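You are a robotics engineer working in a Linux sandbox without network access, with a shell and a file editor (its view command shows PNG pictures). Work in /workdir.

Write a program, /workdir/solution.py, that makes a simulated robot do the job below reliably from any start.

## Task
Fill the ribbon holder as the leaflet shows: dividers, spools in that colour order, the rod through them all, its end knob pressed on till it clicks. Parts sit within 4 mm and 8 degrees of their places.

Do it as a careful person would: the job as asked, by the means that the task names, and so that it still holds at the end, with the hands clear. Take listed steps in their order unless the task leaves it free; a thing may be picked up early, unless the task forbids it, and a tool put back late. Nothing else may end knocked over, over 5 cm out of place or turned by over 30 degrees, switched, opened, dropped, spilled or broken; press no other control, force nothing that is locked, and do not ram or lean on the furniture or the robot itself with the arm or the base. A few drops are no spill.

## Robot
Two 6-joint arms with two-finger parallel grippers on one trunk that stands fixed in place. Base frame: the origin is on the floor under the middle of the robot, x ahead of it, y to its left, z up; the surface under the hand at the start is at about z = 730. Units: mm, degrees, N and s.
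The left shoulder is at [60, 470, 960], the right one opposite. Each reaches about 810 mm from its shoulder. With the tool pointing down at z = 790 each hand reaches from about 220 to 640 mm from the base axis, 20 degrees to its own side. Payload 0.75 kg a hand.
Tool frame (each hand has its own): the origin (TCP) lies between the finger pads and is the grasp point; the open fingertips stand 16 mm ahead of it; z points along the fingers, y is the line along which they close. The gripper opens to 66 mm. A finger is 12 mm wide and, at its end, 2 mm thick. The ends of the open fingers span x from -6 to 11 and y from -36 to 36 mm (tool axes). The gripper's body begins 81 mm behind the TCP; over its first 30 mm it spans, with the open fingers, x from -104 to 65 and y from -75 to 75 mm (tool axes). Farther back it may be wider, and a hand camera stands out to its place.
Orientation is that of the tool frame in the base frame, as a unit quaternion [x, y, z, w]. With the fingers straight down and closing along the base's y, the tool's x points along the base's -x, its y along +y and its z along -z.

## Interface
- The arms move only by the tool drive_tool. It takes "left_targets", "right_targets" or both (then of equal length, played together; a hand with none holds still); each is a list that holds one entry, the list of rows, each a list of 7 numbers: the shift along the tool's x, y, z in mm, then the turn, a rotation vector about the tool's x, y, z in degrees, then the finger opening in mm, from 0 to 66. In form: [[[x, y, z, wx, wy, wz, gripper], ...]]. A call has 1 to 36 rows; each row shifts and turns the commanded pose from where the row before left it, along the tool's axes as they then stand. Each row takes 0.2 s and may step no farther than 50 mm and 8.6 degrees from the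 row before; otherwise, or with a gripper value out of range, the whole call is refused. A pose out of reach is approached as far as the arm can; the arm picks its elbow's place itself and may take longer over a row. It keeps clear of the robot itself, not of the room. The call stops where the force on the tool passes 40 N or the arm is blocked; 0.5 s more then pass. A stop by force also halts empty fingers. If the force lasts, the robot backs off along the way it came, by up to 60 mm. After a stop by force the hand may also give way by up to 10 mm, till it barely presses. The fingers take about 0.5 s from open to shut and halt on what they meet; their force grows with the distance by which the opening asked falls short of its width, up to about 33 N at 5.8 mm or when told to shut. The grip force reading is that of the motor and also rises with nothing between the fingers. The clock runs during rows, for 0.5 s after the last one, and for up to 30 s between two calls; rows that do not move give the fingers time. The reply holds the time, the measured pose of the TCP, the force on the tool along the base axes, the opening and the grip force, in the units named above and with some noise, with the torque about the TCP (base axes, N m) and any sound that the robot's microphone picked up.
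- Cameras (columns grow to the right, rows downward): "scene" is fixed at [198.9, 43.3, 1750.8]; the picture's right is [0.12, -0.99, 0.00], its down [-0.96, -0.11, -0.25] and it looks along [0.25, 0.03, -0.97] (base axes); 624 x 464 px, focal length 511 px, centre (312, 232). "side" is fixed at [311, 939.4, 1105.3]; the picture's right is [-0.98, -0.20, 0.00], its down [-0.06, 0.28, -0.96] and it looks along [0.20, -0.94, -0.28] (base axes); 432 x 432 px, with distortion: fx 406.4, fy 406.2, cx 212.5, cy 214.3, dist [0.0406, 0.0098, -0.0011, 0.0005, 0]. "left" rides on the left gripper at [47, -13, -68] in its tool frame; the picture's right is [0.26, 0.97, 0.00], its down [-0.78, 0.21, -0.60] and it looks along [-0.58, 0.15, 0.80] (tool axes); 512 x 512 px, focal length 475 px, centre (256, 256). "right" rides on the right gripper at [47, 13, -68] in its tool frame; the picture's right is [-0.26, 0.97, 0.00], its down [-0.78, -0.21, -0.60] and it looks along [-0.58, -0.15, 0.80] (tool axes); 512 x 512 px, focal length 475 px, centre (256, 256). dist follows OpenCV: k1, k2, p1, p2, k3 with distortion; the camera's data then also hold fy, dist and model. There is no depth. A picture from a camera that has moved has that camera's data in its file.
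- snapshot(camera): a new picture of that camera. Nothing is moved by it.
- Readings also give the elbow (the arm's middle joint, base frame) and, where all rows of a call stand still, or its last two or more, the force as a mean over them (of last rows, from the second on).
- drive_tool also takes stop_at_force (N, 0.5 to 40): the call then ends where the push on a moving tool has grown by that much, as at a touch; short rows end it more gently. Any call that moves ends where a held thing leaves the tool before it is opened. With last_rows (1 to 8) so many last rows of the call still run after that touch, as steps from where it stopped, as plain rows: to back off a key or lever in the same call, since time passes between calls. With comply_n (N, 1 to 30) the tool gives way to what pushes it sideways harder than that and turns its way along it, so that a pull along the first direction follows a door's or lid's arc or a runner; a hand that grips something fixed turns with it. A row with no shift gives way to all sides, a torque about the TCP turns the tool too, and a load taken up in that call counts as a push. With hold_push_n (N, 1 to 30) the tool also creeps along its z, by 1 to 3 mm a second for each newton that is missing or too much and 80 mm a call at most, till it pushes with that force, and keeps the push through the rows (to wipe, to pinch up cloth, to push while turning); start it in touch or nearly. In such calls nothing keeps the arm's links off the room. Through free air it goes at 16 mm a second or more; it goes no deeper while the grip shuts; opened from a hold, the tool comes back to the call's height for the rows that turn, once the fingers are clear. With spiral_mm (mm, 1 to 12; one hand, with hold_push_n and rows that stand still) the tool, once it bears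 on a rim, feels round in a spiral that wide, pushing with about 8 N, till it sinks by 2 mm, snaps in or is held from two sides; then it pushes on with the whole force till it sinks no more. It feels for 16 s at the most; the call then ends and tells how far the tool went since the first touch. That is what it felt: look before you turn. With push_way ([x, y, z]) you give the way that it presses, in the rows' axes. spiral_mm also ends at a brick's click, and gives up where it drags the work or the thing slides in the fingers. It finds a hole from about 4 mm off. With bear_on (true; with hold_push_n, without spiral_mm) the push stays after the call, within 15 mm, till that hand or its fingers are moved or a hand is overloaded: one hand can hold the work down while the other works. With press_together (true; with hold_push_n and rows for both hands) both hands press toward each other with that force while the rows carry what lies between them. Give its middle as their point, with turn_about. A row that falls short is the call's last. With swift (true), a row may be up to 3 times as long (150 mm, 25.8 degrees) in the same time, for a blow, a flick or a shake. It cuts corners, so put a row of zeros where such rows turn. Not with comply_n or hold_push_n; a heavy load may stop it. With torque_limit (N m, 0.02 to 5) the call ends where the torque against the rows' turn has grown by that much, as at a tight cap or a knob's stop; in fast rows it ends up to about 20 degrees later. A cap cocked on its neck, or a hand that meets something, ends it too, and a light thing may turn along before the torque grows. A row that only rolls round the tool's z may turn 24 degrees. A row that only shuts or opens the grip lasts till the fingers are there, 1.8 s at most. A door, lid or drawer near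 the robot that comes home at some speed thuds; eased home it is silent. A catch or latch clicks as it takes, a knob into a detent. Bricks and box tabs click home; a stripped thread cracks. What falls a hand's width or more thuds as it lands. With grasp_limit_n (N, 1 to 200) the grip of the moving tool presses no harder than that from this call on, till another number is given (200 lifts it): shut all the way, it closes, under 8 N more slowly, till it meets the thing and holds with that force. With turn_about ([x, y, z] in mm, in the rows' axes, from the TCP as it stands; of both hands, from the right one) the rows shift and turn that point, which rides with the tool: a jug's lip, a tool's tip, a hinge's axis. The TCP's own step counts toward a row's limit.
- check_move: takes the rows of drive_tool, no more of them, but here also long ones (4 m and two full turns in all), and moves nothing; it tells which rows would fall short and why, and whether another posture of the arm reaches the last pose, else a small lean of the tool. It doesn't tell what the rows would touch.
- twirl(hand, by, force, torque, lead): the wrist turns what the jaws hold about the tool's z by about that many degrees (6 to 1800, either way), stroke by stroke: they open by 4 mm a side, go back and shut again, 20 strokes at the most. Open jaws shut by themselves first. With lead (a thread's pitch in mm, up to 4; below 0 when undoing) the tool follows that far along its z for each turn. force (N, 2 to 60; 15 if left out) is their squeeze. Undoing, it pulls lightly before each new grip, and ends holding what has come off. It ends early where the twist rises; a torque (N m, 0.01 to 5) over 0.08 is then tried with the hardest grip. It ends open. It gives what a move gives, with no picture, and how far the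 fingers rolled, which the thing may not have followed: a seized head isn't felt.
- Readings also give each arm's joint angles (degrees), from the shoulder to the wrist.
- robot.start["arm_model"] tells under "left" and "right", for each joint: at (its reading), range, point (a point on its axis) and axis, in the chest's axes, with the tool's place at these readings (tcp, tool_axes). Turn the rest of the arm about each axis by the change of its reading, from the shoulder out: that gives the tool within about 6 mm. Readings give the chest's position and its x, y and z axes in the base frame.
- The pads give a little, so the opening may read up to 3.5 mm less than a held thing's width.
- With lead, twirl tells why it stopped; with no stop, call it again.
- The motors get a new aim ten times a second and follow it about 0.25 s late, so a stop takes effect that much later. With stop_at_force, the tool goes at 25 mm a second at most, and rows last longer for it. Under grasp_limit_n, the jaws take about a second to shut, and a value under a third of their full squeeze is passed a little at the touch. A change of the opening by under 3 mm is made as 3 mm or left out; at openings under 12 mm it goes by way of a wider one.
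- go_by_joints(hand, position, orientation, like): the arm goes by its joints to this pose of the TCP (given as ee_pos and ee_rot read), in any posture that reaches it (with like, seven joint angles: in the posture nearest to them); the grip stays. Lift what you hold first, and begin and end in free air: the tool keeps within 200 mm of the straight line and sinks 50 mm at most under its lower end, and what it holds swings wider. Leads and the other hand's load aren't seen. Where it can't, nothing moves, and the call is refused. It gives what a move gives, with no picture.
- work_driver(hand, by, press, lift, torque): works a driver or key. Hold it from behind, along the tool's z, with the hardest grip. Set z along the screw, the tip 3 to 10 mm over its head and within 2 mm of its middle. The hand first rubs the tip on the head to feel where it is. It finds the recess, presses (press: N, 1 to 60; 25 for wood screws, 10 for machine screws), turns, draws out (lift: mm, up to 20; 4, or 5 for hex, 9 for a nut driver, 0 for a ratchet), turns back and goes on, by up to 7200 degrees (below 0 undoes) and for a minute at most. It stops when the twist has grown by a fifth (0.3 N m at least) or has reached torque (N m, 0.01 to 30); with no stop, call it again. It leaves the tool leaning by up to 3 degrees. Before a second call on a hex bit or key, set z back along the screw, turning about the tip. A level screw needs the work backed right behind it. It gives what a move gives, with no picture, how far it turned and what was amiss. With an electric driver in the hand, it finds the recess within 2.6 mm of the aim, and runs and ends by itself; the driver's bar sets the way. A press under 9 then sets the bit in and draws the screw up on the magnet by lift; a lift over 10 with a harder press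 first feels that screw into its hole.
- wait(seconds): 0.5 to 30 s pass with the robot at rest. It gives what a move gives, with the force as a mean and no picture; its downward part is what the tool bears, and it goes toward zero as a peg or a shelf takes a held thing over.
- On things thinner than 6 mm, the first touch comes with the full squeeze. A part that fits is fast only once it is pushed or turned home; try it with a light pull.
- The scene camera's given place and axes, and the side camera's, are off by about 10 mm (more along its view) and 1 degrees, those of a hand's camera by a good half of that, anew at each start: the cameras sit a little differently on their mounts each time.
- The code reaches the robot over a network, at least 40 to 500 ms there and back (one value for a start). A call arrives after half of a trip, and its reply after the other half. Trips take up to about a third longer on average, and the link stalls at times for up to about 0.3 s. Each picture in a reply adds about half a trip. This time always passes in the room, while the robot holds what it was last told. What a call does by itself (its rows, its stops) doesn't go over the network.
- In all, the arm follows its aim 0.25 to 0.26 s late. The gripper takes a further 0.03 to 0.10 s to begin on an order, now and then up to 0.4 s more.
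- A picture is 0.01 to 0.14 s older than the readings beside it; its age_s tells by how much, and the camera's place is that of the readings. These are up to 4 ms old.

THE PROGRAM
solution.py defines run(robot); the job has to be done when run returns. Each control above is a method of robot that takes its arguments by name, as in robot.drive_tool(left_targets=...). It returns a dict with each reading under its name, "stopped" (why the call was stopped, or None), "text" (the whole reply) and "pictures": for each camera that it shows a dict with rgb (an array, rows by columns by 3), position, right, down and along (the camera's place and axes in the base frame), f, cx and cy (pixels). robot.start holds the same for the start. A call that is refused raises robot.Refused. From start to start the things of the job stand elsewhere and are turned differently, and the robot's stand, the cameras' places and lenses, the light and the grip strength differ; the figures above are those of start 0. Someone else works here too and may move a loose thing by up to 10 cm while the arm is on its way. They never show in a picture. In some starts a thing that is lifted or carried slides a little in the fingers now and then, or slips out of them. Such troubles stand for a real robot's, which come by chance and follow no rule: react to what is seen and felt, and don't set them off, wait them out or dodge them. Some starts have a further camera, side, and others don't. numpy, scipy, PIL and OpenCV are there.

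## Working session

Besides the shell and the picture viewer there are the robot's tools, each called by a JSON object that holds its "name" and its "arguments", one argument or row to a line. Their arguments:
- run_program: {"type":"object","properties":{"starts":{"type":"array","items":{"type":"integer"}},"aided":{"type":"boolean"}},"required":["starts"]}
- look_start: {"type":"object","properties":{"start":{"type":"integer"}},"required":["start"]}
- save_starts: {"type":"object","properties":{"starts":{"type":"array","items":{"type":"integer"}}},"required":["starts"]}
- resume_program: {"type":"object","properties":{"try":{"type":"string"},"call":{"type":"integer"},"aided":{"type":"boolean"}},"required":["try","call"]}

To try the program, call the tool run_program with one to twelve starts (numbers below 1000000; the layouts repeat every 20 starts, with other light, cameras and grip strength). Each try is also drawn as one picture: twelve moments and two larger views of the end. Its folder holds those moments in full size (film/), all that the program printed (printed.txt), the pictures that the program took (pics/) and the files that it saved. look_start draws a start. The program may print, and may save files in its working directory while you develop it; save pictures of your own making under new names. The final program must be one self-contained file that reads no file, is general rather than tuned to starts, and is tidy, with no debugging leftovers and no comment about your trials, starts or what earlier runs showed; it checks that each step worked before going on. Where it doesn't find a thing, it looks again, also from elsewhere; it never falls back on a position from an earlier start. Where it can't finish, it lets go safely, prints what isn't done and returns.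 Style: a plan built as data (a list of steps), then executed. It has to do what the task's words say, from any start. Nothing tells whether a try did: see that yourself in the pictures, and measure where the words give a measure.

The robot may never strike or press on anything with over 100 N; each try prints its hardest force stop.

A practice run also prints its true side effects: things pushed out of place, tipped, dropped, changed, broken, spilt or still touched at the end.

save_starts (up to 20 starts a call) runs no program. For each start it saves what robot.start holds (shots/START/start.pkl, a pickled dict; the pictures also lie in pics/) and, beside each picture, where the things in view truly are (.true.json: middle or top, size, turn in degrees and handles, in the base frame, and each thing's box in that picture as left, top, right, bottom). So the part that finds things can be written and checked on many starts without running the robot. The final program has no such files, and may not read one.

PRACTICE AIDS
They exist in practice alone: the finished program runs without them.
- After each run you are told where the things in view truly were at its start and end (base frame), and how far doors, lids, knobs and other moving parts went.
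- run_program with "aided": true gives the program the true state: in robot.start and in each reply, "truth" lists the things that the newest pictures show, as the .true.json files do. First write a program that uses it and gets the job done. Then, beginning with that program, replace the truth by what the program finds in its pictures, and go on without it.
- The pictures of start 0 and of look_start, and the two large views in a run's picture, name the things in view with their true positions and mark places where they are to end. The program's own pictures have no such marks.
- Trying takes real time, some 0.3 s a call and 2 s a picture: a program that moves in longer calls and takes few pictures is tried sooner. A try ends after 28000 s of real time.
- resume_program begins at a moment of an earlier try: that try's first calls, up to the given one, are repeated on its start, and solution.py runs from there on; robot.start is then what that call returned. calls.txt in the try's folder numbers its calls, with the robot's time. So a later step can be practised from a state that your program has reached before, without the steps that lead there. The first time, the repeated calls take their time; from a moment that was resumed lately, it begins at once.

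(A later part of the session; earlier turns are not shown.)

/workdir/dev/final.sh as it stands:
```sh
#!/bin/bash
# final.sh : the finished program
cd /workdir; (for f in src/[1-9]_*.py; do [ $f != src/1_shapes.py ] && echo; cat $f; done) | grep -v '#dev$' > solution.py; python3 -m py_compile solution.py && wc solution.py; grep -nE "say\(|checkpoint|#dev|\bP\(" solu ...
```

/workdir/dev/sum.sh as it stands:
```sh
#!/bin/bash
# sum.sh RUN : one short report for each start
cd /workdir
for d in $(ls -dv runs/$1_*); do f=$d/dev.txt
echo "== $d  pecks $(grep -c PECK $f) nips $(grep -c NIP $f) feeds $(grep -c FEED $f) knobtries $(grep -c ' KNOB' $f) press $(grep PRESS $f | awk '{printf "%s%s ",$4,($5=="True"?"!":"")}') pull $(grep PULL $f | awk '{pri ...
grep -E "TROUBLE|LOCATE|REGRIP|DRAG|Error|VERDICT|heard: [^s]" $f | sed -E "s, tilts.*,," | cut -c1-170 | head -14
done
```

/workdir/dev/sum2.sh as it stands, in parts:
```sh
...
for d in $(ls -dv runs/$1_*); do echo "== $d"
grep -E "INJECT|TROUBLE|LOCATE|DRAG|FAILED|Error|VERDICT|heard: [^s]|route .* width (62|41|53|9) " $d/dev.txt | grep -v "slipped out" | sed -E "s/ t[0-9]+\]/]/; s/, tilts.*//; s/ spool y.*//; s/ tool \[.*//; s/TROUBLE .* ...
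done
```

{"name": "run_program", "arguments": {
  "starts": [419,420,421,422,423,425,426,427,428,432,436,450],
  "aided": true
}}

```text
start 419: the program ran to its end; ended at 1009 s after 566 calls; force stops 0; side effects: none; picture: runs/071_start419/film.png
truly, at the start (base frame, mm): ribbon spool middle [330.0, 25.0, 765.0], turned 0.0 degrees; ribbon spool middle [330.0, -131.0, 765.0], turned 0.0 degrees; ribbon spool middle [330.0, -79.0, 765.0], turned 0.0 degrees; ribbon spool middle [330.0, 77.0, 765.0], turned 0.0 degrees; ribbon spool middle [330.0, -27.0, 765.0], turned 0.0 degrees; divider middle [480.0, -18.0, 759.0], turned -90.0 degrees; divider middle [480.0, -58.0, 759.0], turned -90.0 degrees; divider middle [480.0, -98.0, 759.0], turned -90.0 degrees; divider middle [480.0, -138.0, 759.0], turned -90.0 degrees; spool rod middle [310.0, 374.0, 757.0], turned -179.0 degrees; end knob middle [297.0, 167.0, 748.0], turned 150.0 degrees; ribbon holder middle [440.0, 172.0, 767.0], turned -90.0 degrees; ribbon work board middle [400.0, 172.0, 744.0], turned -90.0 degrees; ribbon holder leaflet middle [711.0, 131.0, 863.0], turned -85.0 degrees
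truly, at the end (base frame, mm): ribbon spool middle [443.0, 232.0, 775.0], turned -3.0 degrees; ribbon spool middle [438.0, 204.0, 775.0], turned -3.0 degrees; ribbon spool middle [439.0, 178.0, 775.0], turned 178.0 degrees; ribbon spool middle [437.0, 150.0, 775.0], turned -2.0 degrees; ribbon spool middle [440.0, 120.0, 775.0], turned -178.0 degrees; divider middle [442.0, 218.0, 769.0], turned -92.0 degrees; divider middle [441.0, 191.0, 769.0], turned -92.0 degrees; divider middle [439.0, 163.0, 769.0], turned -92.0 degrees; divider middle [439.0, 135.0, 769.0], turned 88.0 degrees; spool rod middle [440.0, 181.0, 774.0], turned -166.0 degrees; end knob middle [436.0, 91.0, 774.0], turned -2.0 degrees; leaf pane middle [396.0, 658.0, 739.0], turned 0.0 degrees; leaf pane middle [394.0, 742.0, 739.0], turned -94.0 degrees; leaf pane middle [502.0, 646.0, 739.0], turned 144.0 degrees; leaf pane middle [495.0, 724.0, 739.0], turned 38.0 degrees; ribbon holder middle [440.0, 177.0, 767.0], turned -92.0 degrees
truly, parts that move: card mailer right front ear turns from 90 (shut) to 0 (open) degrees: -0 at the start, -0 to -0 on the way, -0 at the end
The ribbon holder is filled.

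start 420: the program ran to its end; ended at 862 s after 564 calls; force stops 0; side effects: none; picture: runs/071_start420/film.png
truly, at the start (base frame, mm): ribbon spool middle [380.0, -25.0, 765.0], turned 0.0 degrees; ribbon spool middle [380.0, -181.0, 765.0], turned 0.0 degrees; ribbon spool middle [380.0, -129.0, 765.0], turned 0.0 degrees; ribbon spool middle [380.0, 27.0, 765.0], turned 0.0 degrees; ribbon spool middle [380.0, -77.0, 765.0], turned 0.0 degrees; divider middle [530.0, -68.0, 759.0], turned -90.0 degrees; divider middle [530.0, -108.0, 759.0], turned -90.0 degrees; divider middle [530.0, -148.0, 759.0], turned -90.0 degrees; divider middle [530.0, -188.0, 759.0], turned -90.0 degrees; spool rod middle [360.0, 324.0, 757.0], turned -179.0 degrees; end knob middle [346.0, 133.0, 748.0], turned 7.0 degrees; ribbon holder middle [490.0, 122.0, 767.0], turned -90.0 degrees; ribbon work board middle [450.0, 122.0, 744.0], turned -90.0 degrees
truly, at the end (base frame, mm): ribbon spool middle [484.0, 185.0, 775.0], turned 180.0 degrees; ribbon spool middle [485.0, 158.0, 775.0], turned 0.0 degrees; ribbon spool middle [487.0, 129.0, 775.0], turned -1.0 degrees; ribbon spool middle [487.0, 101.0, 775.0], turned -1.0 degrees; ribbon spool middle [483.0, 73.0, 775.0], turned 179.0 degrees; divider middle [487.0, 172.0, 769.0], turned -90.0 degrees; divider middle [486.0, 144.0, 769.0], turned -90.0 degrees; divider middle [486.0, 116.0, 769.0], turned -90.0 degrees; divider middle [486.0, 88.0, 769.0], turned -90.0 degrees; spool rod middle [486.0, 134.0, 774.0], turned -164.0 degrees; end knob middle [485.0, 44.0, 774.0], turned 180.0 degrees; leaf pane middle [446.0, 608.0, 739.0], turned 0.0 degrees; leaf pane middle [444.0, 692.0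, 739.0], turned -94.0 degrees; leaf pane middle [552.0, 596.0, 739.0], turned 144.0 degrees; leaf pane middle [545.0, 674.0, 739.0], turned 38.0 degrees
The ribbon holder is filled.

start 421: the program ran to its end; ended at 967 s after 581 calls; force stops 0; side effects: none; picture: runs/071_start421/film.png
truly, at the start (base frame, mm): ribbon spool middle [330.0, 25.0, 765.0], turned 0.0 degrees; ribbon spool middle [330.0, -131.0, 765.0], turned 0.0 degrees; ribbon spool middle [330.0, -79.0, 765.0], turned 0.0 degrees; ribbon spool middle [330.0, 77.0, 765.0], turned 0.0 degrees; ribbon spool middle [330.0, -27.0, 765.0], turned 0.0 degrees; divider middle [480.0, -18.0, 759.0], turned -90.0 degrees; divider middle [480.0, -58.0, 759.0], turned -90.0 degrees; divider middle [480.0, -98.0, 759.0], turned -90.0 degrees; divider middle [480.0, -138.0, 759.0], turned -90.0 degrees; spool rod middle [310.0, 374.0, 757.0], turned -179.0 degrees; end knob middle [325.0, 231.0, 748.0], turned 84.0 degrees; ribbon work board middle [400.0, 172.0, 744.0], turned -90.0 degrees; ribbon holder middle [440.0, 172.0, 767.0], turned -90.0 degrees
truly, at the end (base frame, mm): ribbon spool middle [442.0, 230.0, 775.0], turned 0.0 degrees; ribbon spool middle [440.0, 201.0, 775.0], turned -1.0 degrees; ribbon spool middle [439.0, 173.0, 775.0], turned 179.0 degrees; ribbon spool middle [441.0, 146.0, 775.0], turned -1.0 degrees; ribbon spool middle [441.0, 117.0, 775.0], turned 179.0 degrees; divider middle [441.0, 215.0, 769.0], turned -90.0 degrees; divider middle [440.0, 186.0, 769.0], turned -90.0 degrees; divider middle [440.0, 159.0, 769.0], turned -91.0 degrees; divider middle [439.0, 131.0, 769.0], turned 89.0 degrees; spool rod middle [439.0, 176.0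, 774.0], turned -165.0 degrees; end knob middle [438.0, 87.0, 774.0], turned 179.0 degrees; leaf pane middle [396.0, 658.0, 739.0], turned 0.0 degrees; leaf pane middle [502.0, 646.0, 739.0], turned 144.0 degrees; leaf pane middle [394.0, 742.0, 739.0], turned -94.0 degrees; leaf pane middle [495.0, 724.0, 739.0], turned 38.0 degrees; ribbon holder middle [440.0, 173.0, 767.0], turned -91.0 degrees
The ribbon holder is filled.

start 422: the program ran to its end; ended at 1222 s after 760 calls; force stops 0; side effects: none; picture: runs/071_start422/film.png
truly, at the start (base frame, mm): ribbon spool middle [380.0, -25.0, 765.0], turned 0.0 degrees; ribbon spool middle [380.0, -181.0, 765.0], turned 0.0 degrees; ribbon spool middle [380.0, -129.0, 765.0], turned 0.0 degrees; ribbon spool middle [380.0, 27.0, 765.0], turned 0.0 degrees; ribbon spool middle [380.0, -77.0, 765.0], turned 0.0 degrees; divider middle [530.0, -68.0, 759.0], turned -90.0 degrees; divider middle [530.0, -108.0, 759.0], turned -90.0 degrees; divider middle [530.0, -148.0, 759.0], turned -90.0 degrees; divider middle [530.0, -188.0, 759.0], turned -90.0 degrees; spool rod middle [360.0, 324.0, 757.0], turned -179.0 degrees; end knob middle [407.0, 85.0, 748.0], turned 68.0 degrees; ribbon work board middle [450.0, 122.0, 744.0], turned -90.0 degrees; ribbon holder middle [490.0, 122.0, 767.0], turned -90.0 degrees
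truly, at the end (base frame, mm): ribbon spool middle [500.0, 181.0, 775.0], turned 179.0 degrees; ribbon spool middle [500.0, 153.0, 775.0], turned -2.0 degrees; ribbon spool middle [500.0, 126.0, 775.0], turned 180.0 degrees; ribbon spool middle [499.0, 97.0, 775.0], turned 180.0 degrees; ribbon spool middle [499.0, 71.0, 775.0], turned 0.0 degrees; divider middle [498.0, 167.0, 769.0], turned -91.0 degrees; divider middle [498.0, 139.0, 769.0], turned -91.0 degrees; divider middle [498.0, 111.0, 769.0], turned -91.0 degrees; divider middle [497.0, 83.0, 769.0], turned -90.0 degrees; spool rod middle [497.0, 130.0, 774.0], turned -164.0 degrees; end knob middle [497.0, 40.0, 774.0], turned 0.0 degrees; leaf pane middle [446.0, 608.0, 739.0], turned 0.0 degrees; leaf pane middle [552.0, 596.0, 739.0], turned 144.0 degrees; leaf pane middle [545.0, 674.0, 739.0], turned 38.0 degrees
The ribbon holder is filled.

start 423: the program ran to its end; ended at 766 s after 473 calls; force stops 0; side effects: none; picture: runs/071_start423/film.png
truly, at the start (base frame, mm): ribbon spool middle [330.0, -125.0, 765.0], turned 0.0 degrees; ribbon spool middle [330.0, -281.0, 765.0], turned 0.0 degrees; ribbon spool middle [330.0, -229.0, 765.0], turned 0.0 degrees; ribbon spool middle [330.0, -73.0, 765.0], turned 0.0 degrees; ribbon spool middle [330.0, -177.0, 765.0], turned 0.0 degrees; divider middle [480.0, -168.0, 759.0], turned -90.0 degrees; divider middle [480.0, -208.0, 759.0], turned -90.0 degrees; divider middle [480.0, -248.0, 759.0], turned -90.0 degrees; divider middle [480.0, -288.0, 759.0], turned -90.0 degrees; spool rod middle [310.0, 224.0, 757.0], turned -179.0 degrees; end knob middle [354.0, -19.0, 748.0], turned -73.0 degrees; ribbon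 holder middle [440.0, 22.0, 767.0], turned -90.0 degrees; ribbon work board middle [400.0, 22.0, 744.0], turned -90.0 degrees; ribbon holder leaflet middle [738.0, 3.0, 863.0], turned -103.0 degrees
truly, at the end (base frame, mm): ribbon spool middle [447.0, 82.0, 775.0], turned -2.0 degrees; ribbon spool middle [446.0, 56.0, 775.0], turned 0.0 degrees; ribbon spool middle [447.0, 28.0, 775.0], turned -2.0 degrees; ribbon spool middle [442.0, -1.0, 775.0], turned -4.0 degrees; ribbon spool middle [440.0, -27.0, 775.0], turned -1.0 degrees; divider middle [445.0, 69.0, 769.0], turned -92.0 degrees; divider middle [445.0, 42.0, 769.0], turned -91.0 degrees; divider middle [444.0, 13.0, 769.0], turned -92.0 degrees; divider middle [442.0, -15.0, 769.0], turned -92.0 degrees; spool rod middle [443.0, 32.0, 774.0], turned -170.0 degrees; end knob middle [440.0, -58.0, 774.0], turned 178.0 degrees
The ribbon holder is filled.

start 425: the program ran to its end; ended at 893 s after 570 calls; force stops 0; side effects: none; picture: runs/071_start425/film.png
truly, at the start (base frame, mm): ribbon spool middle [330.0, -25.0, 765.0], turned 0.0 degrees; ribbon spool middle [330.0, -181.0, 765.0], turned 0.0 degrees; ribbon spool middle [330.0, -129.0, 765.0], turned 0.0 degrees; ribbon spool middle [330.0, 27.0, 765.0], turned 0.0 degrees; ribbon spool middle [330.0, -77.0, 765.0], turned 0.0 degrees; divider middle [480.0, -68.0, 759.0], turned -90.0 degrees; divider middle [480.0, -108.0, 759.0], turned -90.0 degrees; divider middle [480.0, -148.0, 759.0], turned -90.0 degrees; divider middle [480.0, -188.0, 759.0], turned -90.0 degrees; spool rod middle [310.0, 324.0, 757.0], turned -179.0 degrees; end knob middle [384.0, 14.0, 749.0], turned 179.0 degrees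; ribbon holder middle [440.0, 122.0, 767.0], turned -90.0 degrees; ribbon work board middle [400.0, 122.0, 744.0], turned -90.0 degrees; ribbon holder leaflet middle [705.0, 7.0, 863.0], turned -93.0 degrees
truly, at the end (base frame, mm): ribbon spool middle [443.0, 174.0, 775.0], turned 177.0 degrees; ribbon spool middle [441.0, 149.0, 775.0], turned 0.0 degrees; ribbon spool middle [442.0, 118.0, 775.0], turned -2.0 degrees; ribbon spool middle [441.0, 91.0, 775.0], turned 0.0 degrees; ribbon spool middle [438.0, 62.0, 775.0], turned 175.0 degrees; divider middle [442.0, 161.0, 769.0], turned -91.0 degrees; divider middle [442.0, 134.0, 769.0], turned -90.0 degrees; divider middle [441.0, 106.0, 769.0], turned 89.0 degrees; divider middle [441.0, 78.0, 769.0], turned 89.0 degrees; spool rod middle [441.0, 124.0, 774.0], turned -166.0 degrees; end knob middle [439.0, 34.0, 774.0], turned -2.0 degrees; leaf pane middle [396.0, 608.0, 739.0], turned 0.0 degrees; leaf pane middle [394.0, 692.0, 739.0], turned -94.0 degrees; leaf pane middle [502.0, 596.0, 739.0], turned 144.0 degrees; leaf pane middle [495.0, 674.0, 739.0], turned 38.0 degrees
The ribbon holder is filled.

start 426: the program ran to its end; ended at 816 s after 545 calls; force stops 0; side effects: none; picture: runs/071_start426/film.png
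truly, at the start (base frame, mm): ribbon spool middle [380.0, -75.0, 765.0], turned 0.0 degrees; ribbon spool middle [380.0, -231.0, 765.0], turned 0.0 degrees; ribbon spool middle [380.0, -179.0, 765.0], turned 0.0 degrees; ribbon spool middle [380.0, -23.0, 765.0], turned 0.0 degrees; ribbon spool middle [380.0, -127.0, 765.0], turned 0.0 degrees; divider middle [530.0, -118.0, 759.0], turned -90.0 degrees; divider middle [530.0, -158.0, 759.0], turned -90.0 degrees; divider middle [530.0, -198.0, 759.0], turned -90.0 degrees; divider middle [530.0, -238.0, 759.0], turned -90.0 degrees; spool rod middle [360.0, 274.0, 757.0], turned -179.0 degrees; end knob middle [350.0, 47.0, 748.0], turned 52.0 degrees; ribbon work board middle [450.0, 72.0, 744.0], turned -90.0 degrees; ribbon holder middle [490.0, 72.0, 767.0], turned -90.0 degrees
truly, at the end (base frame, mm): ribbon spool middle [490.0, 131.0, 775.0], turned -178.0 degrees; ribbon spool middle [494.0, 103.0, 775.0], turned 0.0 degrees; ribbon spool middle [492.0, 75.0, 775.0], turned 0.0 degrees; ribbon spool middle [494.0, 46.0, 775.0], turned -179.0 degrees; ribbon spool middle [494.0, 18.0, 775.0], turned 0.0 degrees; divider middle [492.0, 116.0, 769.0], turned -90.0 degrees; divider middle [492.0, 88.0, 769.0], turned -90.0 degrees; divider middle [492.0, 60.0, 769.0], turned -90.0 degrees; divider middle [492.0, 32.0, 769.0], turned -90.0 degrees; spool rod middle [491.0, 78.0, 774.0], turned -165.0 degrees; end knob middle [491.0, -11.0, 774.0], turned -180.0 degrees; leaf pane middle [446.0, 558.0, 739.0], turned 0.0 degrees; leaf pane middle [444.0, 642.0, 739.0], turned -94.0 degrees; leaf pane middle [552.0, 546.0, 739.0], turned 144.0 degrees; leaf pane middle [545.0, 624.0, 739.0], turned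 38.0 degrees
The ribbon holder is filled.

start 427: the program ran to its end; ended at 1052 s after 620 calls; force stops 0; side effects: none; picture: runs/071_start427/film.png
truly, at the start (base frame, mm): ribbon spool middle [380.0, -25.0, 765.0], turned 0.0 degrees; ribbon spool middle [380.0, -181.0, 765.0], turned 0.0 degrees; ribbon spool middle [380.0, -129.0, 765.0], turned 0.0 degrees; ribbon spool middle [380.0, 27.0, 765.0], turned 0.0 degrees; ribbon spool middle [380.0, -77.0, 765.0], turned 0.0 degrees; divider middle [530.0, -68.0, 759.0], turned -90.0 degrees; divider middle [530.0, -108.0, 759.0], turned -90.0 degrees; divider middle [530.0, -148.0, 759.0], turned -90.0 degrees; divider middle [530.0, -188.0, 759.0], turned -90.0 degrees; spool rod middle [360.0, 324.0, 757.0], turned -179.0 degrees; end knob middle [374.0, 146.0, 748.0], turned 86.0 degrees; ribbon work board middle [450.0, 122.0, 744.0], turned -90.0 degrees; ribbon holder middle [490.0, 122.0, 767.0], turned -90.0 degrees
truly, at the end (base frame, mm): ribbon spool middle [489.0, 179.0, 775.0], turned 179.0 degrees; ribbon spool middle [493.0, 152.0, 775.0], turned 0.0 degrees; ribbon spool middle [489.0, 124.0, 775.0], turned 0.0 degrees; ribbon spool middle [491.0, 95.0, 775.0], turned 179.0 degrees; ribbon spool middle [493.0, 68.0, 775.0], turned 179.0 degrees; divider middle [491.0, 166.0, 769.0], turned -90.0 degrees; divider middle [491.0, 138.0, 769.0], turned -90.0 degrees; divider middle [491.0, 110.0, 769.0], turned -90.0 degrees; divider middle [490.0, 82.0, 769.0], turned -90.0 degrees; spool rod middle [490.0, 128.0, 774.0], turned -164.0 degrees; end knob middle [490.0, 38.0, 774.0], turned 0.0 degrees; leaf pane middle [446.0, 608.0, 739.0], turned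 0.0 degrees; leaf pane middle [444.0, 692.0, 739.0], turned -94.0 degrees; leaf pane middle [552.0, 596.0, 739.0], turned 144.0 degrees; leaf pane middle [545.0, 674.0, 739.0], turned 38.0 degrees
Trying to lay the yellow spool in its bay: the yellow spool slipped out of the fingers.
The ribbon holder is filled.

start 428: the program ran to its end; ended at 1171 s after 654 calls; force stops 0; side effects: none; picture: runs/071_start428/film.png
truly, at the start (base frame, mm): ribbon spool middle [330.0, -25.0, 765.0], turned 0.0 degrees; ribbon spool middle [330.0, -181.0, 765.0], turned 0.0 degrees; ribbon spool middle [330.0, -129.0, 765.0], turned 0.0 degrees; ribbon spool middle [330.0, 27.0, 765.0], turned 0.0 degrees; ribbon spool middle [330.0, -77.0, 765.0], turned 0.0 degrees; divider middle [480.0, -68.0, 759.0], turned -90.0 degrees; divider middle [480.0, -108.0, 759.0], turned -90.0 degrees; divider middle [480.0, -148.0, 759.0], turned -90.0 degrees; divider middle [480.0, -188.0, 759.0], turned -90.0 degrees; spool rod middle [310.0, 324.0, 757.0], turned -179.0 degrees; end knob middle [364.0, 163.0, 748.0], turned 170.0 degrees; ribbon holder middle [440.0, 122.0, 767.0], turned -90.0 degrees; ribbon work board middle [400.0, 122.0, 744.0], turned -90.0 degrees; ribbon holder leaflet middle [728.0, 123.0, 863.0], turned -98.0 degrees
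truly, at the end (base frame, mm): ribbon spool middle [443.0, 178.0, 775.0], turned 178.0 degrees; ribbon spool middle [442.0, 150.0, 775.0], turned 0.0 degrees; ribbon spool middle [442.0, 123.0, 775.0], turned -1.0 degrees; ribbon spool middle [441.0, 94.0, 775.0], turned -1.0 degrees; ribbon spool middle [439.0, 68.0, 775.0], turned 179.0 degrees; divider middle [442.0, 165.0, 769.0], turned -91.0 degrees; divider middle [441.0, 137.0, 769.0], turned -91.0 degrees; divider middle [441.0, 109.0, 769.0], turned 89.0 degrees; divider middle [441.0, 80.0, 769.0], turned 89.0 degrees; spool rod middle [441.0, 126.0, 774.0], turned -165.0 degrees; end knob middle [439.0, 36.0, 774.0], turned 179.0 degrees; leaf pane middle [396.0, 608.0, 739.0], turned 0.0 degrees; leaf pane middle [393.0, 692.0, 739.0], turned -94.0 degrees; leaf pane middle [501.0, 597.0, 739.0], turned 144.0 degrees; leaf pane middle [494.0, 674.0, 739.0], turned 38.0 degrees; ribbon holder middle [441.0, 123.0, 767.0], turned -91.0 degrees
The ribbon holder is filled.

start 432: the program ran to its end; ended at 889 s after 570 calls; force stops 0; side effects: none; picture: runs/071_start432/film.png
truly, at the start (base frame, mm): ribbon spool middle [380.0, 25.0, 765.0], turned 0.0 degrees; ribbon spool middle [380.0, -131.0, 765.0], turned 0.0 degrees; ribbon spool middle [380.0, -79.0, 765.0], turned 0.0 degrees; ribbon spool middle [380.0, 77.0, 765.0], turned 0.0 degrees; ribbon spool middle [380.0, -27.0, 765.0], turned 0.0 degrees; divider middle [530.0, -18.0, 759.0], turned -90.0 degrees; divider middle [530.0, -58.0, 759.0], turned -90.0 degrees; divider middle [530.0, -98.0, 759.0], turned -90.0 degrees; divider middle [530.0, -138.0, 759.0], turned -90.0 degrees; spool rod middle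 [360.0, 374.0, 757.0], turned -179.0 degrees; end knob middle [402.0, 276.0, 748.0], turned -127.0 degrees; ribbon holder middle [490.0, 172.0, 767.0], turned -90.0 degrees; ribbon work board middle [450.0, 172.0, 744.0], turned -90.0 degrees; ribbon holder leaflet middle [779.0, 151.0, 863.0], turned -96.0 degrees
truly, at the end (base frame, mm): ribbon spool middle [493.0, 225.0, 775.0], turned -180.0 degrees; ribbon spool middle [494.0, 199.0, 775.0], turned 0.0 degrees; ribbon spool middle [490.0, 172.0, 775.0], turned -178.0 degrees; ribbon spool middle [492.0, 144.0, 775.0], turned 0.0 degrees; ribbon spool middle [490.0, 114.0, 775.0], turned 180.0 degrees; divider middle [492.0, 212.0, 769.0], turned 90.0 degrees; divider middle [491.0, 184.0, 769.0], turned 90.0 degrees; divider middle [492.0, 156.0, 769.0], turned 90.0 degrees; divider middle [492.0, 129.0, 769.0], turned 90.0 degrees; spool rod middle [491.0, 174.0, 774.0], turned -164.0 degrees; end knob middle [492.0, 85.0, 774.0], turned 0.0 degrees; leaf pane middle [446.0, 658.0, 739.0], turned 0.0 degrees; leaf pane middle [444.0, 742.0, 739.0], turned -94.0 degrees; leaf pane middle [552.0, 646.0, 739.0], turned 144.0 degrees; leaf pane middle [545.0, 724.0, 739.0], turned 38.0 degrees; ribbon work board middle [450.0, 172.0, 744.0], turned -90.0 degrees
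The ribbon holder is filled.

start 436: the program ran to its end; ended at 1100 s after 691 calls; force stops 0; side effects: none; picture: runs/071_start436/film.png
truly, at the start (base frame, mm): ribbon spool middle [430.0, -25.0, 765.0], turned 0.0 degrees; ribbon spool middle [430.0, -181.0, 765.0], turned 0.0 degrees; ribbon spool middle [430.0, -129.0, 765.0], turned 0.0 degrees; ribbon spool middle [430.0, 27.0, 765.0], turned 0.0 degrees; ribbon spool middle [430.0, -77.0, 765.0], turned 0.0 degrees; divider middle [580.0, -68.0, 759.0], turned -90.0 degrees; divider middle [580.0, -108.0, 759.0], turned -90.0 degrees; divider middle [580.0, -148.0, 759.0], turned -90.0 degrees; divider middle [580.0, -188.0, 759.0], turned -90.0 degrees; spool rod middle [410.0, 324.0, 757.0], turned -179.0 degrees; end knob middle [454.0, 92.0, 748.0], turned -78.0 degrees; ribbon work board middle [500.0, 122.0, 744.0], turned -90.0 degrees; ribbon holder middle [540.0, 122.0, 767.0], turned -90.0 degrees
truly, at the end (base frame, mm): ribbon spool middle [534.0, 180.0, 775.0], turned -179.0 degrees; ribbon spool middle [537.0, 153.0, 775.0], turned -178.0 degrees; ribbon spool middle [536.0, 126.0, 775.0], turned -175.0 degrees; ribbon spool middle [539.0, 97.0, 775.0], turned 3.0 degrees; ribbon spool middle [542.0, 69.0, 775.0], turned -174.0 degrees; divider middle [535.0, 166.0, 769.0], turned -87.0 degrees; divider middle [536.0, 138.0, 769.0], turned -87.0 degrees; divider middle [536.0, 111.0, 769.0], turned -87.0 degrees; divider middle [538.0, 83.0, 769.0], turned -87.0 degrees; spool rod middle [536.0, 128.0, 774.0], turned -161.0 degrees; end knob middle [541.0, 39.0, 774.0], turned -177.0 degrees; leaf pane middle [602.0, 596.0, 739.0], turned 144.0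 degrees
The ribbon holder is filled.

start 450: the program ran to its end; ended at 709 s after 462 calls; force stops 0; side effects: none; picture: runs/071_start450/film.png
truly, at the start (base frame, mm): ribbon spool middle [330.0, -175.0, 765.0], turned 0.0 degrees; ribbon spool middle [330.0, -331.0, 765.0], turned 0.0 degrees; ribbon spool middle [330.0, -279.0, 765.0], turned 0.0 degrees; ribbon spool middle [330.0, -123.0, 765.0], turned 0.0 degrees; ribbon spool middle [330.0, -227.0, 765.0], turned 0.0 degrees; divider middle [480.0, -218.0, 759.0], turned -90.0 degrees; divider middle [480.0, -258.0, 759.0], turned -90.0 degrees; divider middle [480.0, -298.0, 759.0], turned -90.0 degrees; divider middle [480.0, -338.0, 759.0], turned -90.0 degrees; spool rod middle [310.0, 174.0, 757.0], turned -179.0 degrees; end knob middle [348.0, -66.0, 748.0], turned 163.0 degrees; ribbon holder middle [440.0, -28.0, 767.0], turned -90.0 degrees; ribbon work board middle [400.0, -28.0, 744.0], turned -90.0 degrees; ribbon holder leaflet middle [717.0, 8.0, 863.0], turned -86.0 degrees
truly, at the end (base frame, mm): ribbon spool middle [444.0, 23.0, 775.0], turned -1.0 degrees; ribbon spool middle [448.0, -5.0, 775.0], turned -2.0 degrees; ribbon spool middle [445.0, -32.0, 775.0], turned -1.0 degrees; ribbon spool middle [444.0, -61.0, 775.0], turned -2.0 degrees; ribbon spool middle [443.0, -89.0, 775.0], turned -1.0 degrees; divider middle [445.0, 10.0, 769.0], turned -91.0 degrees; divider middle [444.0, -18.0, 769.0], turned -91.0 degrees; divider middle [443.0, -46.0, 769.0], turned -92.0 degrees; divider middle [443.0, -74.0, 769.0], turned -91.0 degrees; spool rod middle [443.0, -28.0, 774.0], turned -165.0 degrees; end knob middle [441.0, -117.0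, 774.0], turned 179.0 degrees; leaf pane middle [396.0, 458.0, 739.0], turned 0.0 degrees; leaf pane middle [502.0, 446.0, 739.0], turned 144.0 degrees; leaf pane middle [621.0, 462.0, 740.0], turned 86.0 degrees
The ribbon holder is filled.
```

```bash
cd /workdir; dev/sum.sh 071 | sed -E 's/ spool y.*//; s/  holder.*//' | cut -c1-150; for d in runs/071_*; do echo -n "${d#runs/}: "; grep -E " NIP |CHECKPOINT (thread_rod|fit_knob)" $d/dev.txt | sed -E 's/.*NIP ([a-z]+) \S+ (\S+)/\1 \2,/; s/.*CHECKPOINT thread_rod/|/; s/.*CHECKPOINT.*//' | tr '\n' ' '; echo; done
```

```text
== runs/071_start419  pecks 6 nips 1 feeds 22 knobtries 2 press 15 18 21 24 27!  pull -0.5
[c566 t1009] VERDICT div 0.9 spool 3.6
== runs/071_start420  pecks 4 nips 0 feeds 21 knobtries 2 press 15!  pull 0.1
[c40 t58] REGRIP divider 1 2.8
[c564 t862] VERDICT div 0.6 spool 3.1
== runs/071_start421  pecks 5 nips 2 feeds 20 knobtries 1 press 15!  pull -0.4
[c581 t966] VERDICT div 0.9 spool 1.9
== runs/071_start422  pecks 6 nips 8 feeds 21 knobtries 1 press 15 18 21 24 27!  pull -0.2
[c760 t1222] VERDICT div 0.9 spool 2.5
== runs/071_start423  pecks 5 nips 1 feeds 19 knobtries 1 press 15 18 21!  pull -0.1
[c473 t766] VERDICT div 1.1 spool 3.1
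== runs/071_start425  pecks 5 nips 0 feeds 20 knobtries 1 press 15!  pull -0.3
[c570 t893] VERDICT div 1.0 spool 2.9
== runs/071_start426  pecks 5 nips 1 feeds 22 knobtries 1 press 15 18 21 24!  pull 0.2
[c545 t815] VERDICT div 0.5 spool 2.3
== runs/071_start427  pecks 6 nips 2 feeds 21 knobtries 1 press 15 18 21 24 27 30 34!  pull -0.1
[c335 t571] TROUBLE lay the yellow spool in its bay the yellow spool slipped out of the fingers
[c340 t582] LOCATE yellow spool [-130.9  -29.    15. ] [-135.6  -32.1   27.     0.     0.    -9.8] 139 0.95 0.0
[c620 t1052] VERDICT div 0.9 spool 2.3
== runs/071_start428  pecks 4 nips 3 feeds 20 knobtries 1 press 15 18!  pull -0.0
[c654 t1170] VERDICT div 1.1 spool 1.7
== runs/071_start432  pecks 5 nips 0 feeds 21 knobtries 2 press 15 18 21 24!  pull -0.1
[c570 t889] VERDICT div 0.9 spool 2.7
== runs/071_start436  pecks 8 nips 4 feeds 20 knobtries 1 press 15 18 21!  pull -0.3
[c150 t245] REGRIP divider 3 3.0
[c691 t1099] VERDICT div 1.3 spool 2.7
== runs/071_start450  pecks 5 nips 3 feeds 20 knobtries 1 press 15!  pull -0.1
[c462 t709] VERDICT div 0.7 spool 3.8
071_start419: |  red -3.4, 
071_start420: |  
071_start421: green 1.9, green -2.2, |  
071_start422: purple 2.9, green 1.8, red -2.2, purple -2.1, orange -1.9, orange -2.2, |  yellow -2.8, orange 2.0, 
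071_start423: green 1.9, |  
071_start425: |  
071_start426: purple 2.0, |  
071_start427: orange -2.4, purple -2.2, |  
071_start428: green 2.9, orange 2.9, red 1.8, |  
071_start432: |  
071_start436: red -3.3, red -3.0, |  yellow -1.8, yellow -1.8, 
071_start450: green 2.4, |  purple -1.8, yellow 1.7, 
```

```bash
cd /workdir; cp -r src src_071; dev/final.sh; sed -n 1,40p solution.py; grep -nE "open\(|pickle|truth|os\.|import " solution.py; python3 -m pyflakes solution.py 2>&1 | head
```

```text
 1963 11487 95614 solution.py
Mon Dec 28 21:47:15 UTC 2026
"""Fill the ribbon holder: dividers, spools, rod and end knob.

Everything is placed in the bench frame, whose origin is the middle of the mat on
the work board (x away from the robot, y to the left, z up). Units: mm, degrees, N.
Poses are 4x4 matrices. Parts are found by fitting their edges to pictures.
"""
import functools
import itertools
from collections import deque, namedtuple

import cv2
import numpy as np
from numpy.linalg import inv, norm
from scipy.spatial.transform import Rotation


class Trouble(Exception):
    """A step did not work out."""


# ------------------------------------------------------------------ poses

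def frame(rotation, position):
    pose = np.eye(4)
    pose[:3, :3] = Rotation.from_matrix(rotation).as_matrix()
    pose[:3, 3] = position
    return pose


def shift(x=0.0, y=0.0, z=0.0):
    pose = np.eye(4)
    pose[:3, 3] = x, y, z
    return pose


def turn(x=0.0, y=0.0, z=0.0):
    pose = np.eye(4)
    pose[:3, :3] = cv2.Rodrigues(np.radians([x, y, z], dtype=float))[0]
    return pose

7:import functools
8:import itertools
9:from collections import deque, namedtuple
11:import cv2
12:import numpy as np
13:from numpy.linalg import inv, norm
14:from scipy.spatial.transform import Rotation
python3.13: No module named pyflakes
```

```bash
cd /workdir; grep -v '#dev$' src/3_arm.py
```

```text
# ------------------------------------------------------------------ arms

DOWN = turn(y=180)
TRAVEL_HEIGHT = 140
FAST = 36  # mm a row
EASY_ELBOW, USABLE_ELBOW = 50, 37
TRUNK_FRONT, TRUNK_TOP = 180, 945  # the robot's body with its margin, in the base frame


def solve(forward, pose, joints):
    """Joint angles near the given ones at which forward() gives the pose, and the miss that is left."""
    for _ in range(40):
        reached, slopes = forward(joints)[:2]
        miss = twist(pose, reached)
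        if abs(miss).max() < 0.002:
            break
        step = np.linalg.solve(slopes.T @ slopes + 1e-4 * np.eye(6), slopes.T @ miss)
        joints = joints + step * min(1, 20 / abs(step).max())
    return joints, abs(miss).max()


def lever(offset):
    """Takes a twist about a point to the same twist about a point at this offset from it."""
    matrix = np.eye(6)
    matrix[:3, 3:] = np.radians(np.cross(np.eye(3), offset)).T
    return matrix


class Chain:
    """An arm's kinematics as the robot reads them, in the base frame."""

    REAL = [0, 1, 3, 4, 5, 6]

    def __init__(self, start, side):
        model = start["arm_model"][side]
        chest = frame(np.array(start["chest axes"]).T, start["chest position"])
        self.home, self.limits, points, axes = (np.array(model[key])[self.REAL]
                                                for key in ("at", "range", "point", "axis"))
        self.points, self.axes = carry(chest, points), unit(axes @ chest[:3, :3].T)
        self.tool = chest @ frame(np.array(model["tool_axes"]).T, model["tcp"])

    def forward(self, joints):
        """The tool's pose, and its twist for a degree of each joint."""
        pose, axes, points = np.eye(4), [], []
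        for axis, point, angle in zip(self.axes, self.points, joints - self.home):
            axes.append(pose[:3, :3] @ axis)
            points.append(carry(pose, point))
            pose = pose @ shift(*point) @ turn(*axis * angle) @ shift(*-point)
        pose = pose @ self.tool
        return pose, np.c_[np.radians(np.cross(axes, pose[:3, 3] - points)), axes].T


class Arm:
    """Moves one hand in the bench frame.

    How far the tool truly lies from its readings is learnt on the way, by a Kalman filter
    that the hand camera feeds.
    """

    # Errors of the readings: joint zeros, joint sag, the bench's place, and a rest that is local.
    DOUBT = np.r_[0.6, 0.6, 0.8, 2.2, 2.2, 3.2, 0.01, 0.06, 0.1, 0.3, 0.4, 0.01,
                  18, 18, 5, 0.3, 0.3, 1.1, 1.2, 1.2, 1.2, 0.4, 0.4, 0.4]
    LOCAL = slice(18, 24)
    JITTER = np.r_[0.3, 0.3, 0.3, 0.15, 0.15, 0.15]
    MARGINS = np.c_[(3, 3, 20, 3, 3, 3), np.full(6, -3)]  # from the joints' limits; the elbow must stay bent
    STIFFNESS = np.r_[1.2, 3.0, 4.4, 1.3, 1.6, 1.4]  # N m a degree

    def __init__(self, robot, side):
        self.robot, self.side = robot, side
        self.chain = Chain(robot.start, side)
        self.joints = self.chain.home
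        self.aim = self.take(robot.start)
        self.opening = 66.0
        self.command = self.joints
        self.read_mount = self.mount = inv(self.aim) @ Picture(robot.start["pictures"][side]).given
        self.base = np.eye(4)
        self.errors, self.covariance = np.zeros(len(self.DOUBT)), np.diag(self.DOUBT ** 2)
        self.looked_from = self.aim
        self.held, self.width, self.hold, self.grasped = None, 0, np.eye(4), np.eye(4)

    # What the arm knows about itself.

    def take(self, reply):
        """Take in a reply's readings."""
        self.reply = reply
        self.gap = reply[self.side + "_opening"]
        self.force = np.array(reply[self.side + "_ft_force"])
        pose = frame(Rotation.from_quat(reply[self.side + "_ee_rot"]).as_matrix(), reply[self.side + "_ee_pos"])
        self.joints = solve(self.chain.forward, pose, np.array(reply[self.side + "_joint angles"])[Chain.REAL])[0]
        return pose

    def forward(self, joints):
        """The tool's true pose at these readings, and its twists for the joints and for the errors."""
        load = self.chain.forward(joints)[1][2]
        pose, slopes = self.chain.forward(joints + self.errors[:6] + self.errors[6:12] * load)
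        base = nudge(self.base, self.errors[12:18], np.zeros(3))
        pose, slopes = base @ pose, np.kron(np.eye(2), base[:3, :3]) @ slopes
        return (nudge(pose, self.errors[self.LOCAL]), slopes,
                np.c_[slopes, slopes * load, lever(pose[:3, 3]), np.eye(6)])

    @property
    def tool(self):
        return self.forward(self.joints)[0]

    @property
    def shoulder(self):
        return carry(self.base, self.chain.points[1])

    def pinches(self, width):
        return width - min(4, width * 0.6) < self.gap < width + 2

    def joints_for(self, pose, seed=None):
        """Joint angles that reach a pose and come no nearer to a limit than is safe or than they are now; or None."""
        joints, miss = solve(self.forward, pose, self.chain.home if seed is None else seed)
        if seed is None:
            joints = (joints + 180) % 360 - 180
        low, high = (self.chain.limits + self.MARGINS).T
        within = (joints > np.minimum(low, self.joints - 1)) & (joints < np.maximum(high, self.joints + 1))
        return joints if miss < 0.01 and within.all() else None

    def comfort(self, pose):
        """How far elbow and wrist are from straight, at a pose and on the way down to it; 0 if it can't be had."""
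        low = self.joints_for(pose)
        high = None if low is None else self.joints_for(shift(z=max(TRAVEL_HEIGHT - pose[2, 3], 0)) @ pose, low)
        if high is None or abs(low[5]) > 160:
            return 0
        x, _, z = carry(self.chain.forward(low)[0], hand_points(66)).T
        return 0 if ((x < TRUNK_FRONT) & (z < TRUNK_TOP)).any() else min(low[2], high[2], 2.5 * low[4], 2.5 * high[4])

    def picture(self):
        """A new picture from the hand camera; the doubt about the tool grows with the way since the last."""
        picture = Picture(self.robot.snapshot(camera=self.side)["pictures"][self.side])
        read = picture.given @ inv(self.read_mount)
        self.joints = solve(self.chain.forward, read, self.joints)[0]
        keep = np.ones(len(self.errors))
        keep[self.LOCAL] = np.exp(-norm(twist(read, self.looked_from) * [1, 1, 1, 4, 4, 4]) / 200)
        self.errors = self.errors * keep
        self.covariance = self.covariance * np.outer(keep, keep) + np.diag((1 - keep ** 2) * self.DOUBT ** 2)
        self.covariance[self.LOCAL, self.LOCAL] += np.diag(self.JITTER ** 2)
        self.looked_from = read
        return picture

    def calibrate(self):
        """Find how the camera sits on the hand, from the fingers in its picture."""
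        spread = np.kron(np.eye(2), self.read_mount[:3, :3]) * [4, 4, 8, 0.55, 0.55, 0.55]
        for opening in (66, 50, 35):
            self.grip(opening)
            picture = self.picture()
            fingers = Thing("fingers", fingers_shape(self.gap), np.eye(4), (0, 0.1, 0, 0, 0, 0))
            fit = max((Fit(picture, self.read_mount, [fingers], spread) for _ in range(6)), key=lambda fit: fit.support)
            if fit.support > 0.85:
                self.mount, self.opening = fit.camera, 66
                return
        raise Trouble(f"the {self.side} camera does not make out its fingers")

    def fit(self, picture, things, widen=1.0):
        pose, _, slopes = self.forward(self.joints)
        spread = widen * np.linalg.cholesky(slopes @ self.covariance @ slopes.T)
        return Fit(picture, pose @ self.mount, things, spread, pose[:3, 3])

    def learn(self, fit):
        """Correct the model of the readings by a fit of the hand camera's picture."""
        slopes = self.forward(self.joints)[2]
        before = slopes @ self.covariance @ slopes.T
        gain = self.covariance @ slopes.T @ inv(before)
        left = fit.spreads[0] @ fit.camera_error()[1]
        self.covariance = self.covariance - gain @ (before - left @ left.T) @ gain.T
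        for _ in range(3):
            self.errors = self.errors + gain @ twist(fit.camera @ inv(self.mount), self.tool)

    # Moves.

    def rows(self, commands):
        """The rows that take the robot's aim through these joint commands."""
        rows = []
        for joints in commands:
            start, way = self.aim, twist(self.chain.forward(joints)[0], self.aim)
            count = int(max(norm(way[:3]) / 49, norm(way[3:]) / 8.4)) + 1
            for k in range(1, count + 1):
                row = twist(inv(self.aim) @ nudge(start, way * k / count), np.eye(4)).round(2)
                rows.append([*row.tolist(), float(self.opening)])
                self.aim = self.aim @ nudge(np.eye(4), row)
        self.command = commands[-1]
        return rows

    def drive(self, commands):
        """Send joint commands; returns why the robot stopped, if it did."""
        rows = self.rows(commands)
        for first in range(0, len(rows), 36):
            reply = self.robot.drive_tool(**{self.side + "_targets": [rows[first:first + 36]]})
            self.take(reply)
            if reply["stopped"]:
                self.settle()
                break
        if self.held and not self.pinches(self.width):
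            lost, self.held = self.held, None
            lost.pose = self.tool @ self.hold
            lost.lose()
            raise Trouble(f"the {lost.name} slipped out of the fingers")
        return reply["stopped"]

    def settle(self):
        """Command the arm to stay where it is. Rows are relative, so this also fixes where they start from."""
        self.command = self.joints + self.lead(self.joints, 0)
        self.aim = self.chain.forward(self.command)[0]
        try:
            self.take(self.robot.go_by_joints(
                hand=self.side, position=self.aim[:3, 3].tolist(), like=np.insert(self.command, 2, 0).tolist(),
                orientation=Rotation.from_matrix(self.aim[:3, :3]).as_quat().tolist()))
        except self.robot.Refused:
            pass

    def lead(self, joints, ways):
        """How far the command must lie beyond joints that sag and that slide these ways against friction."""
        load = -self.chain.forward(joints)[1][2]
        sag = np.r_[0, 0.194 * load[1] - 0.11 * load[2], 0.09 * load[2], 0.12 * load[3], 0, 0]
        return ways * np.r_[0.15, 0.07 + 0.085 * load[1], 0.34, 0.09, 0.12, 0.08] - sag

    def pressing(self, pose, force):
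        """The joint command with which the tool, held at a pose, presses with this force."""
        joints = solve(self.forward, pose, self.joints)[0]
        torques = np.degrees(force @ self.forward(joints)[1][:3]) / 1000
        return joints + self.lead(joints, 0) + torques / self.STIFFNESS

    def path(self, legs, ease=True):
        """Joint angles, row by row, along straight legs given as (pose, mm a row); None if out of reach."""
        poses = [self.tool] + [pose for pose, _ in legs]
        ways = [twist(end, start) for start, end in zip(poses, poses[1:])]
        lengths = [max(norm(way[:3]), 5 * norm(way[3:]), 0.01) for way in ways]
        path, done = [self.joints], 0
        for start, way, length, (_, pace) in zip(poses, ways, lengths, legs):
            share = 0
            while share < 1:
                step = min(pace, 3 + 1.5 * done, 0.5 + 0.45 * (sum(lengths) - done) if ease else pace)
                step = min(step, (1 - share) * length + 1e-6)
                share, done = share + step / length, done + step
                path.append(self.joints_for(nudge(start, way * share), path[-1]))
                if path[-1] is None:
                    return None

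    def follow(self, path, free=True):
        """Drive along a joint path, leading each joint by as much as it will trail."""
        if path is None:
            raise Trouble(f"the {self.side} hand does not reach that far")
        ways, commands = np.zeros(6), []
        for before, joints in zip(path, path[1:]):
            ways = np.clip(ways + (joints - before) / 0.08, -1, 1)
            commands.append(joints + self.lead(joints, ways))
        stopped = self.drive(commands)
        if free and stopped:
            raise Trouble(f"the {self.side} arm was stopped: {stopped}")

    def move(self, *legs, ease=True, free=True):
        self.follow(self.path(legs, ease), free)

    def travel(self, pose, ease=True):
        """Go to a pose over the top of everything on the bench: straight if that can be, else by the joints."""
        here = self.tool
        height = max(TRAVEL_HEIGHT, min(here[2, 3], pose[2, 3]))
        stations = [shift(z=height - end[2, 3]) @ end for end in (here, pose) if end[2, 3] < height - 12]
        path = self.path([(station, FAST) for station in (*stations, pose)], ease)
        if path is None or norm(twist(pose, here)[3:]) > 50:
            self.follow(self.swing(pose))
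            path = self.path([(pose, FAST)], ease)
        self.follow(path)

    def swing(self, pose):
        """A joint path that rises and then swings to high above a pose, or None."""
        for height in range(TRAVEL_HEIGHT + 30, TRAVEL_HEIGHT - 21, -10):
            start, end = (shift(z=max(height - end[2, 3], 0)) @ end for end in (self.tool, pose))
            rise, joints = self.path([(start, FAST)], False), self.joints_for(end)
            if rise is not None and joints is not None:
                angles = np.linspace(0, np.pi, int(abs(joints - rise[-1]).max() / 4) + 3)[1:, None]
                return np.vstack([rise, rise[-1] + (1 - np.cos(angles)) / 2 * (joints - rise[-1])])
        return None

    def grip(self, *openings):
        """Stop pressing on anything, then move the fingers through these openings."""
        self.drive([self.joints + self.lead(self.joints, 0)])
        for opening in openings:
            self.opening = min(opening, 66)
            self.drive([self.command])
```

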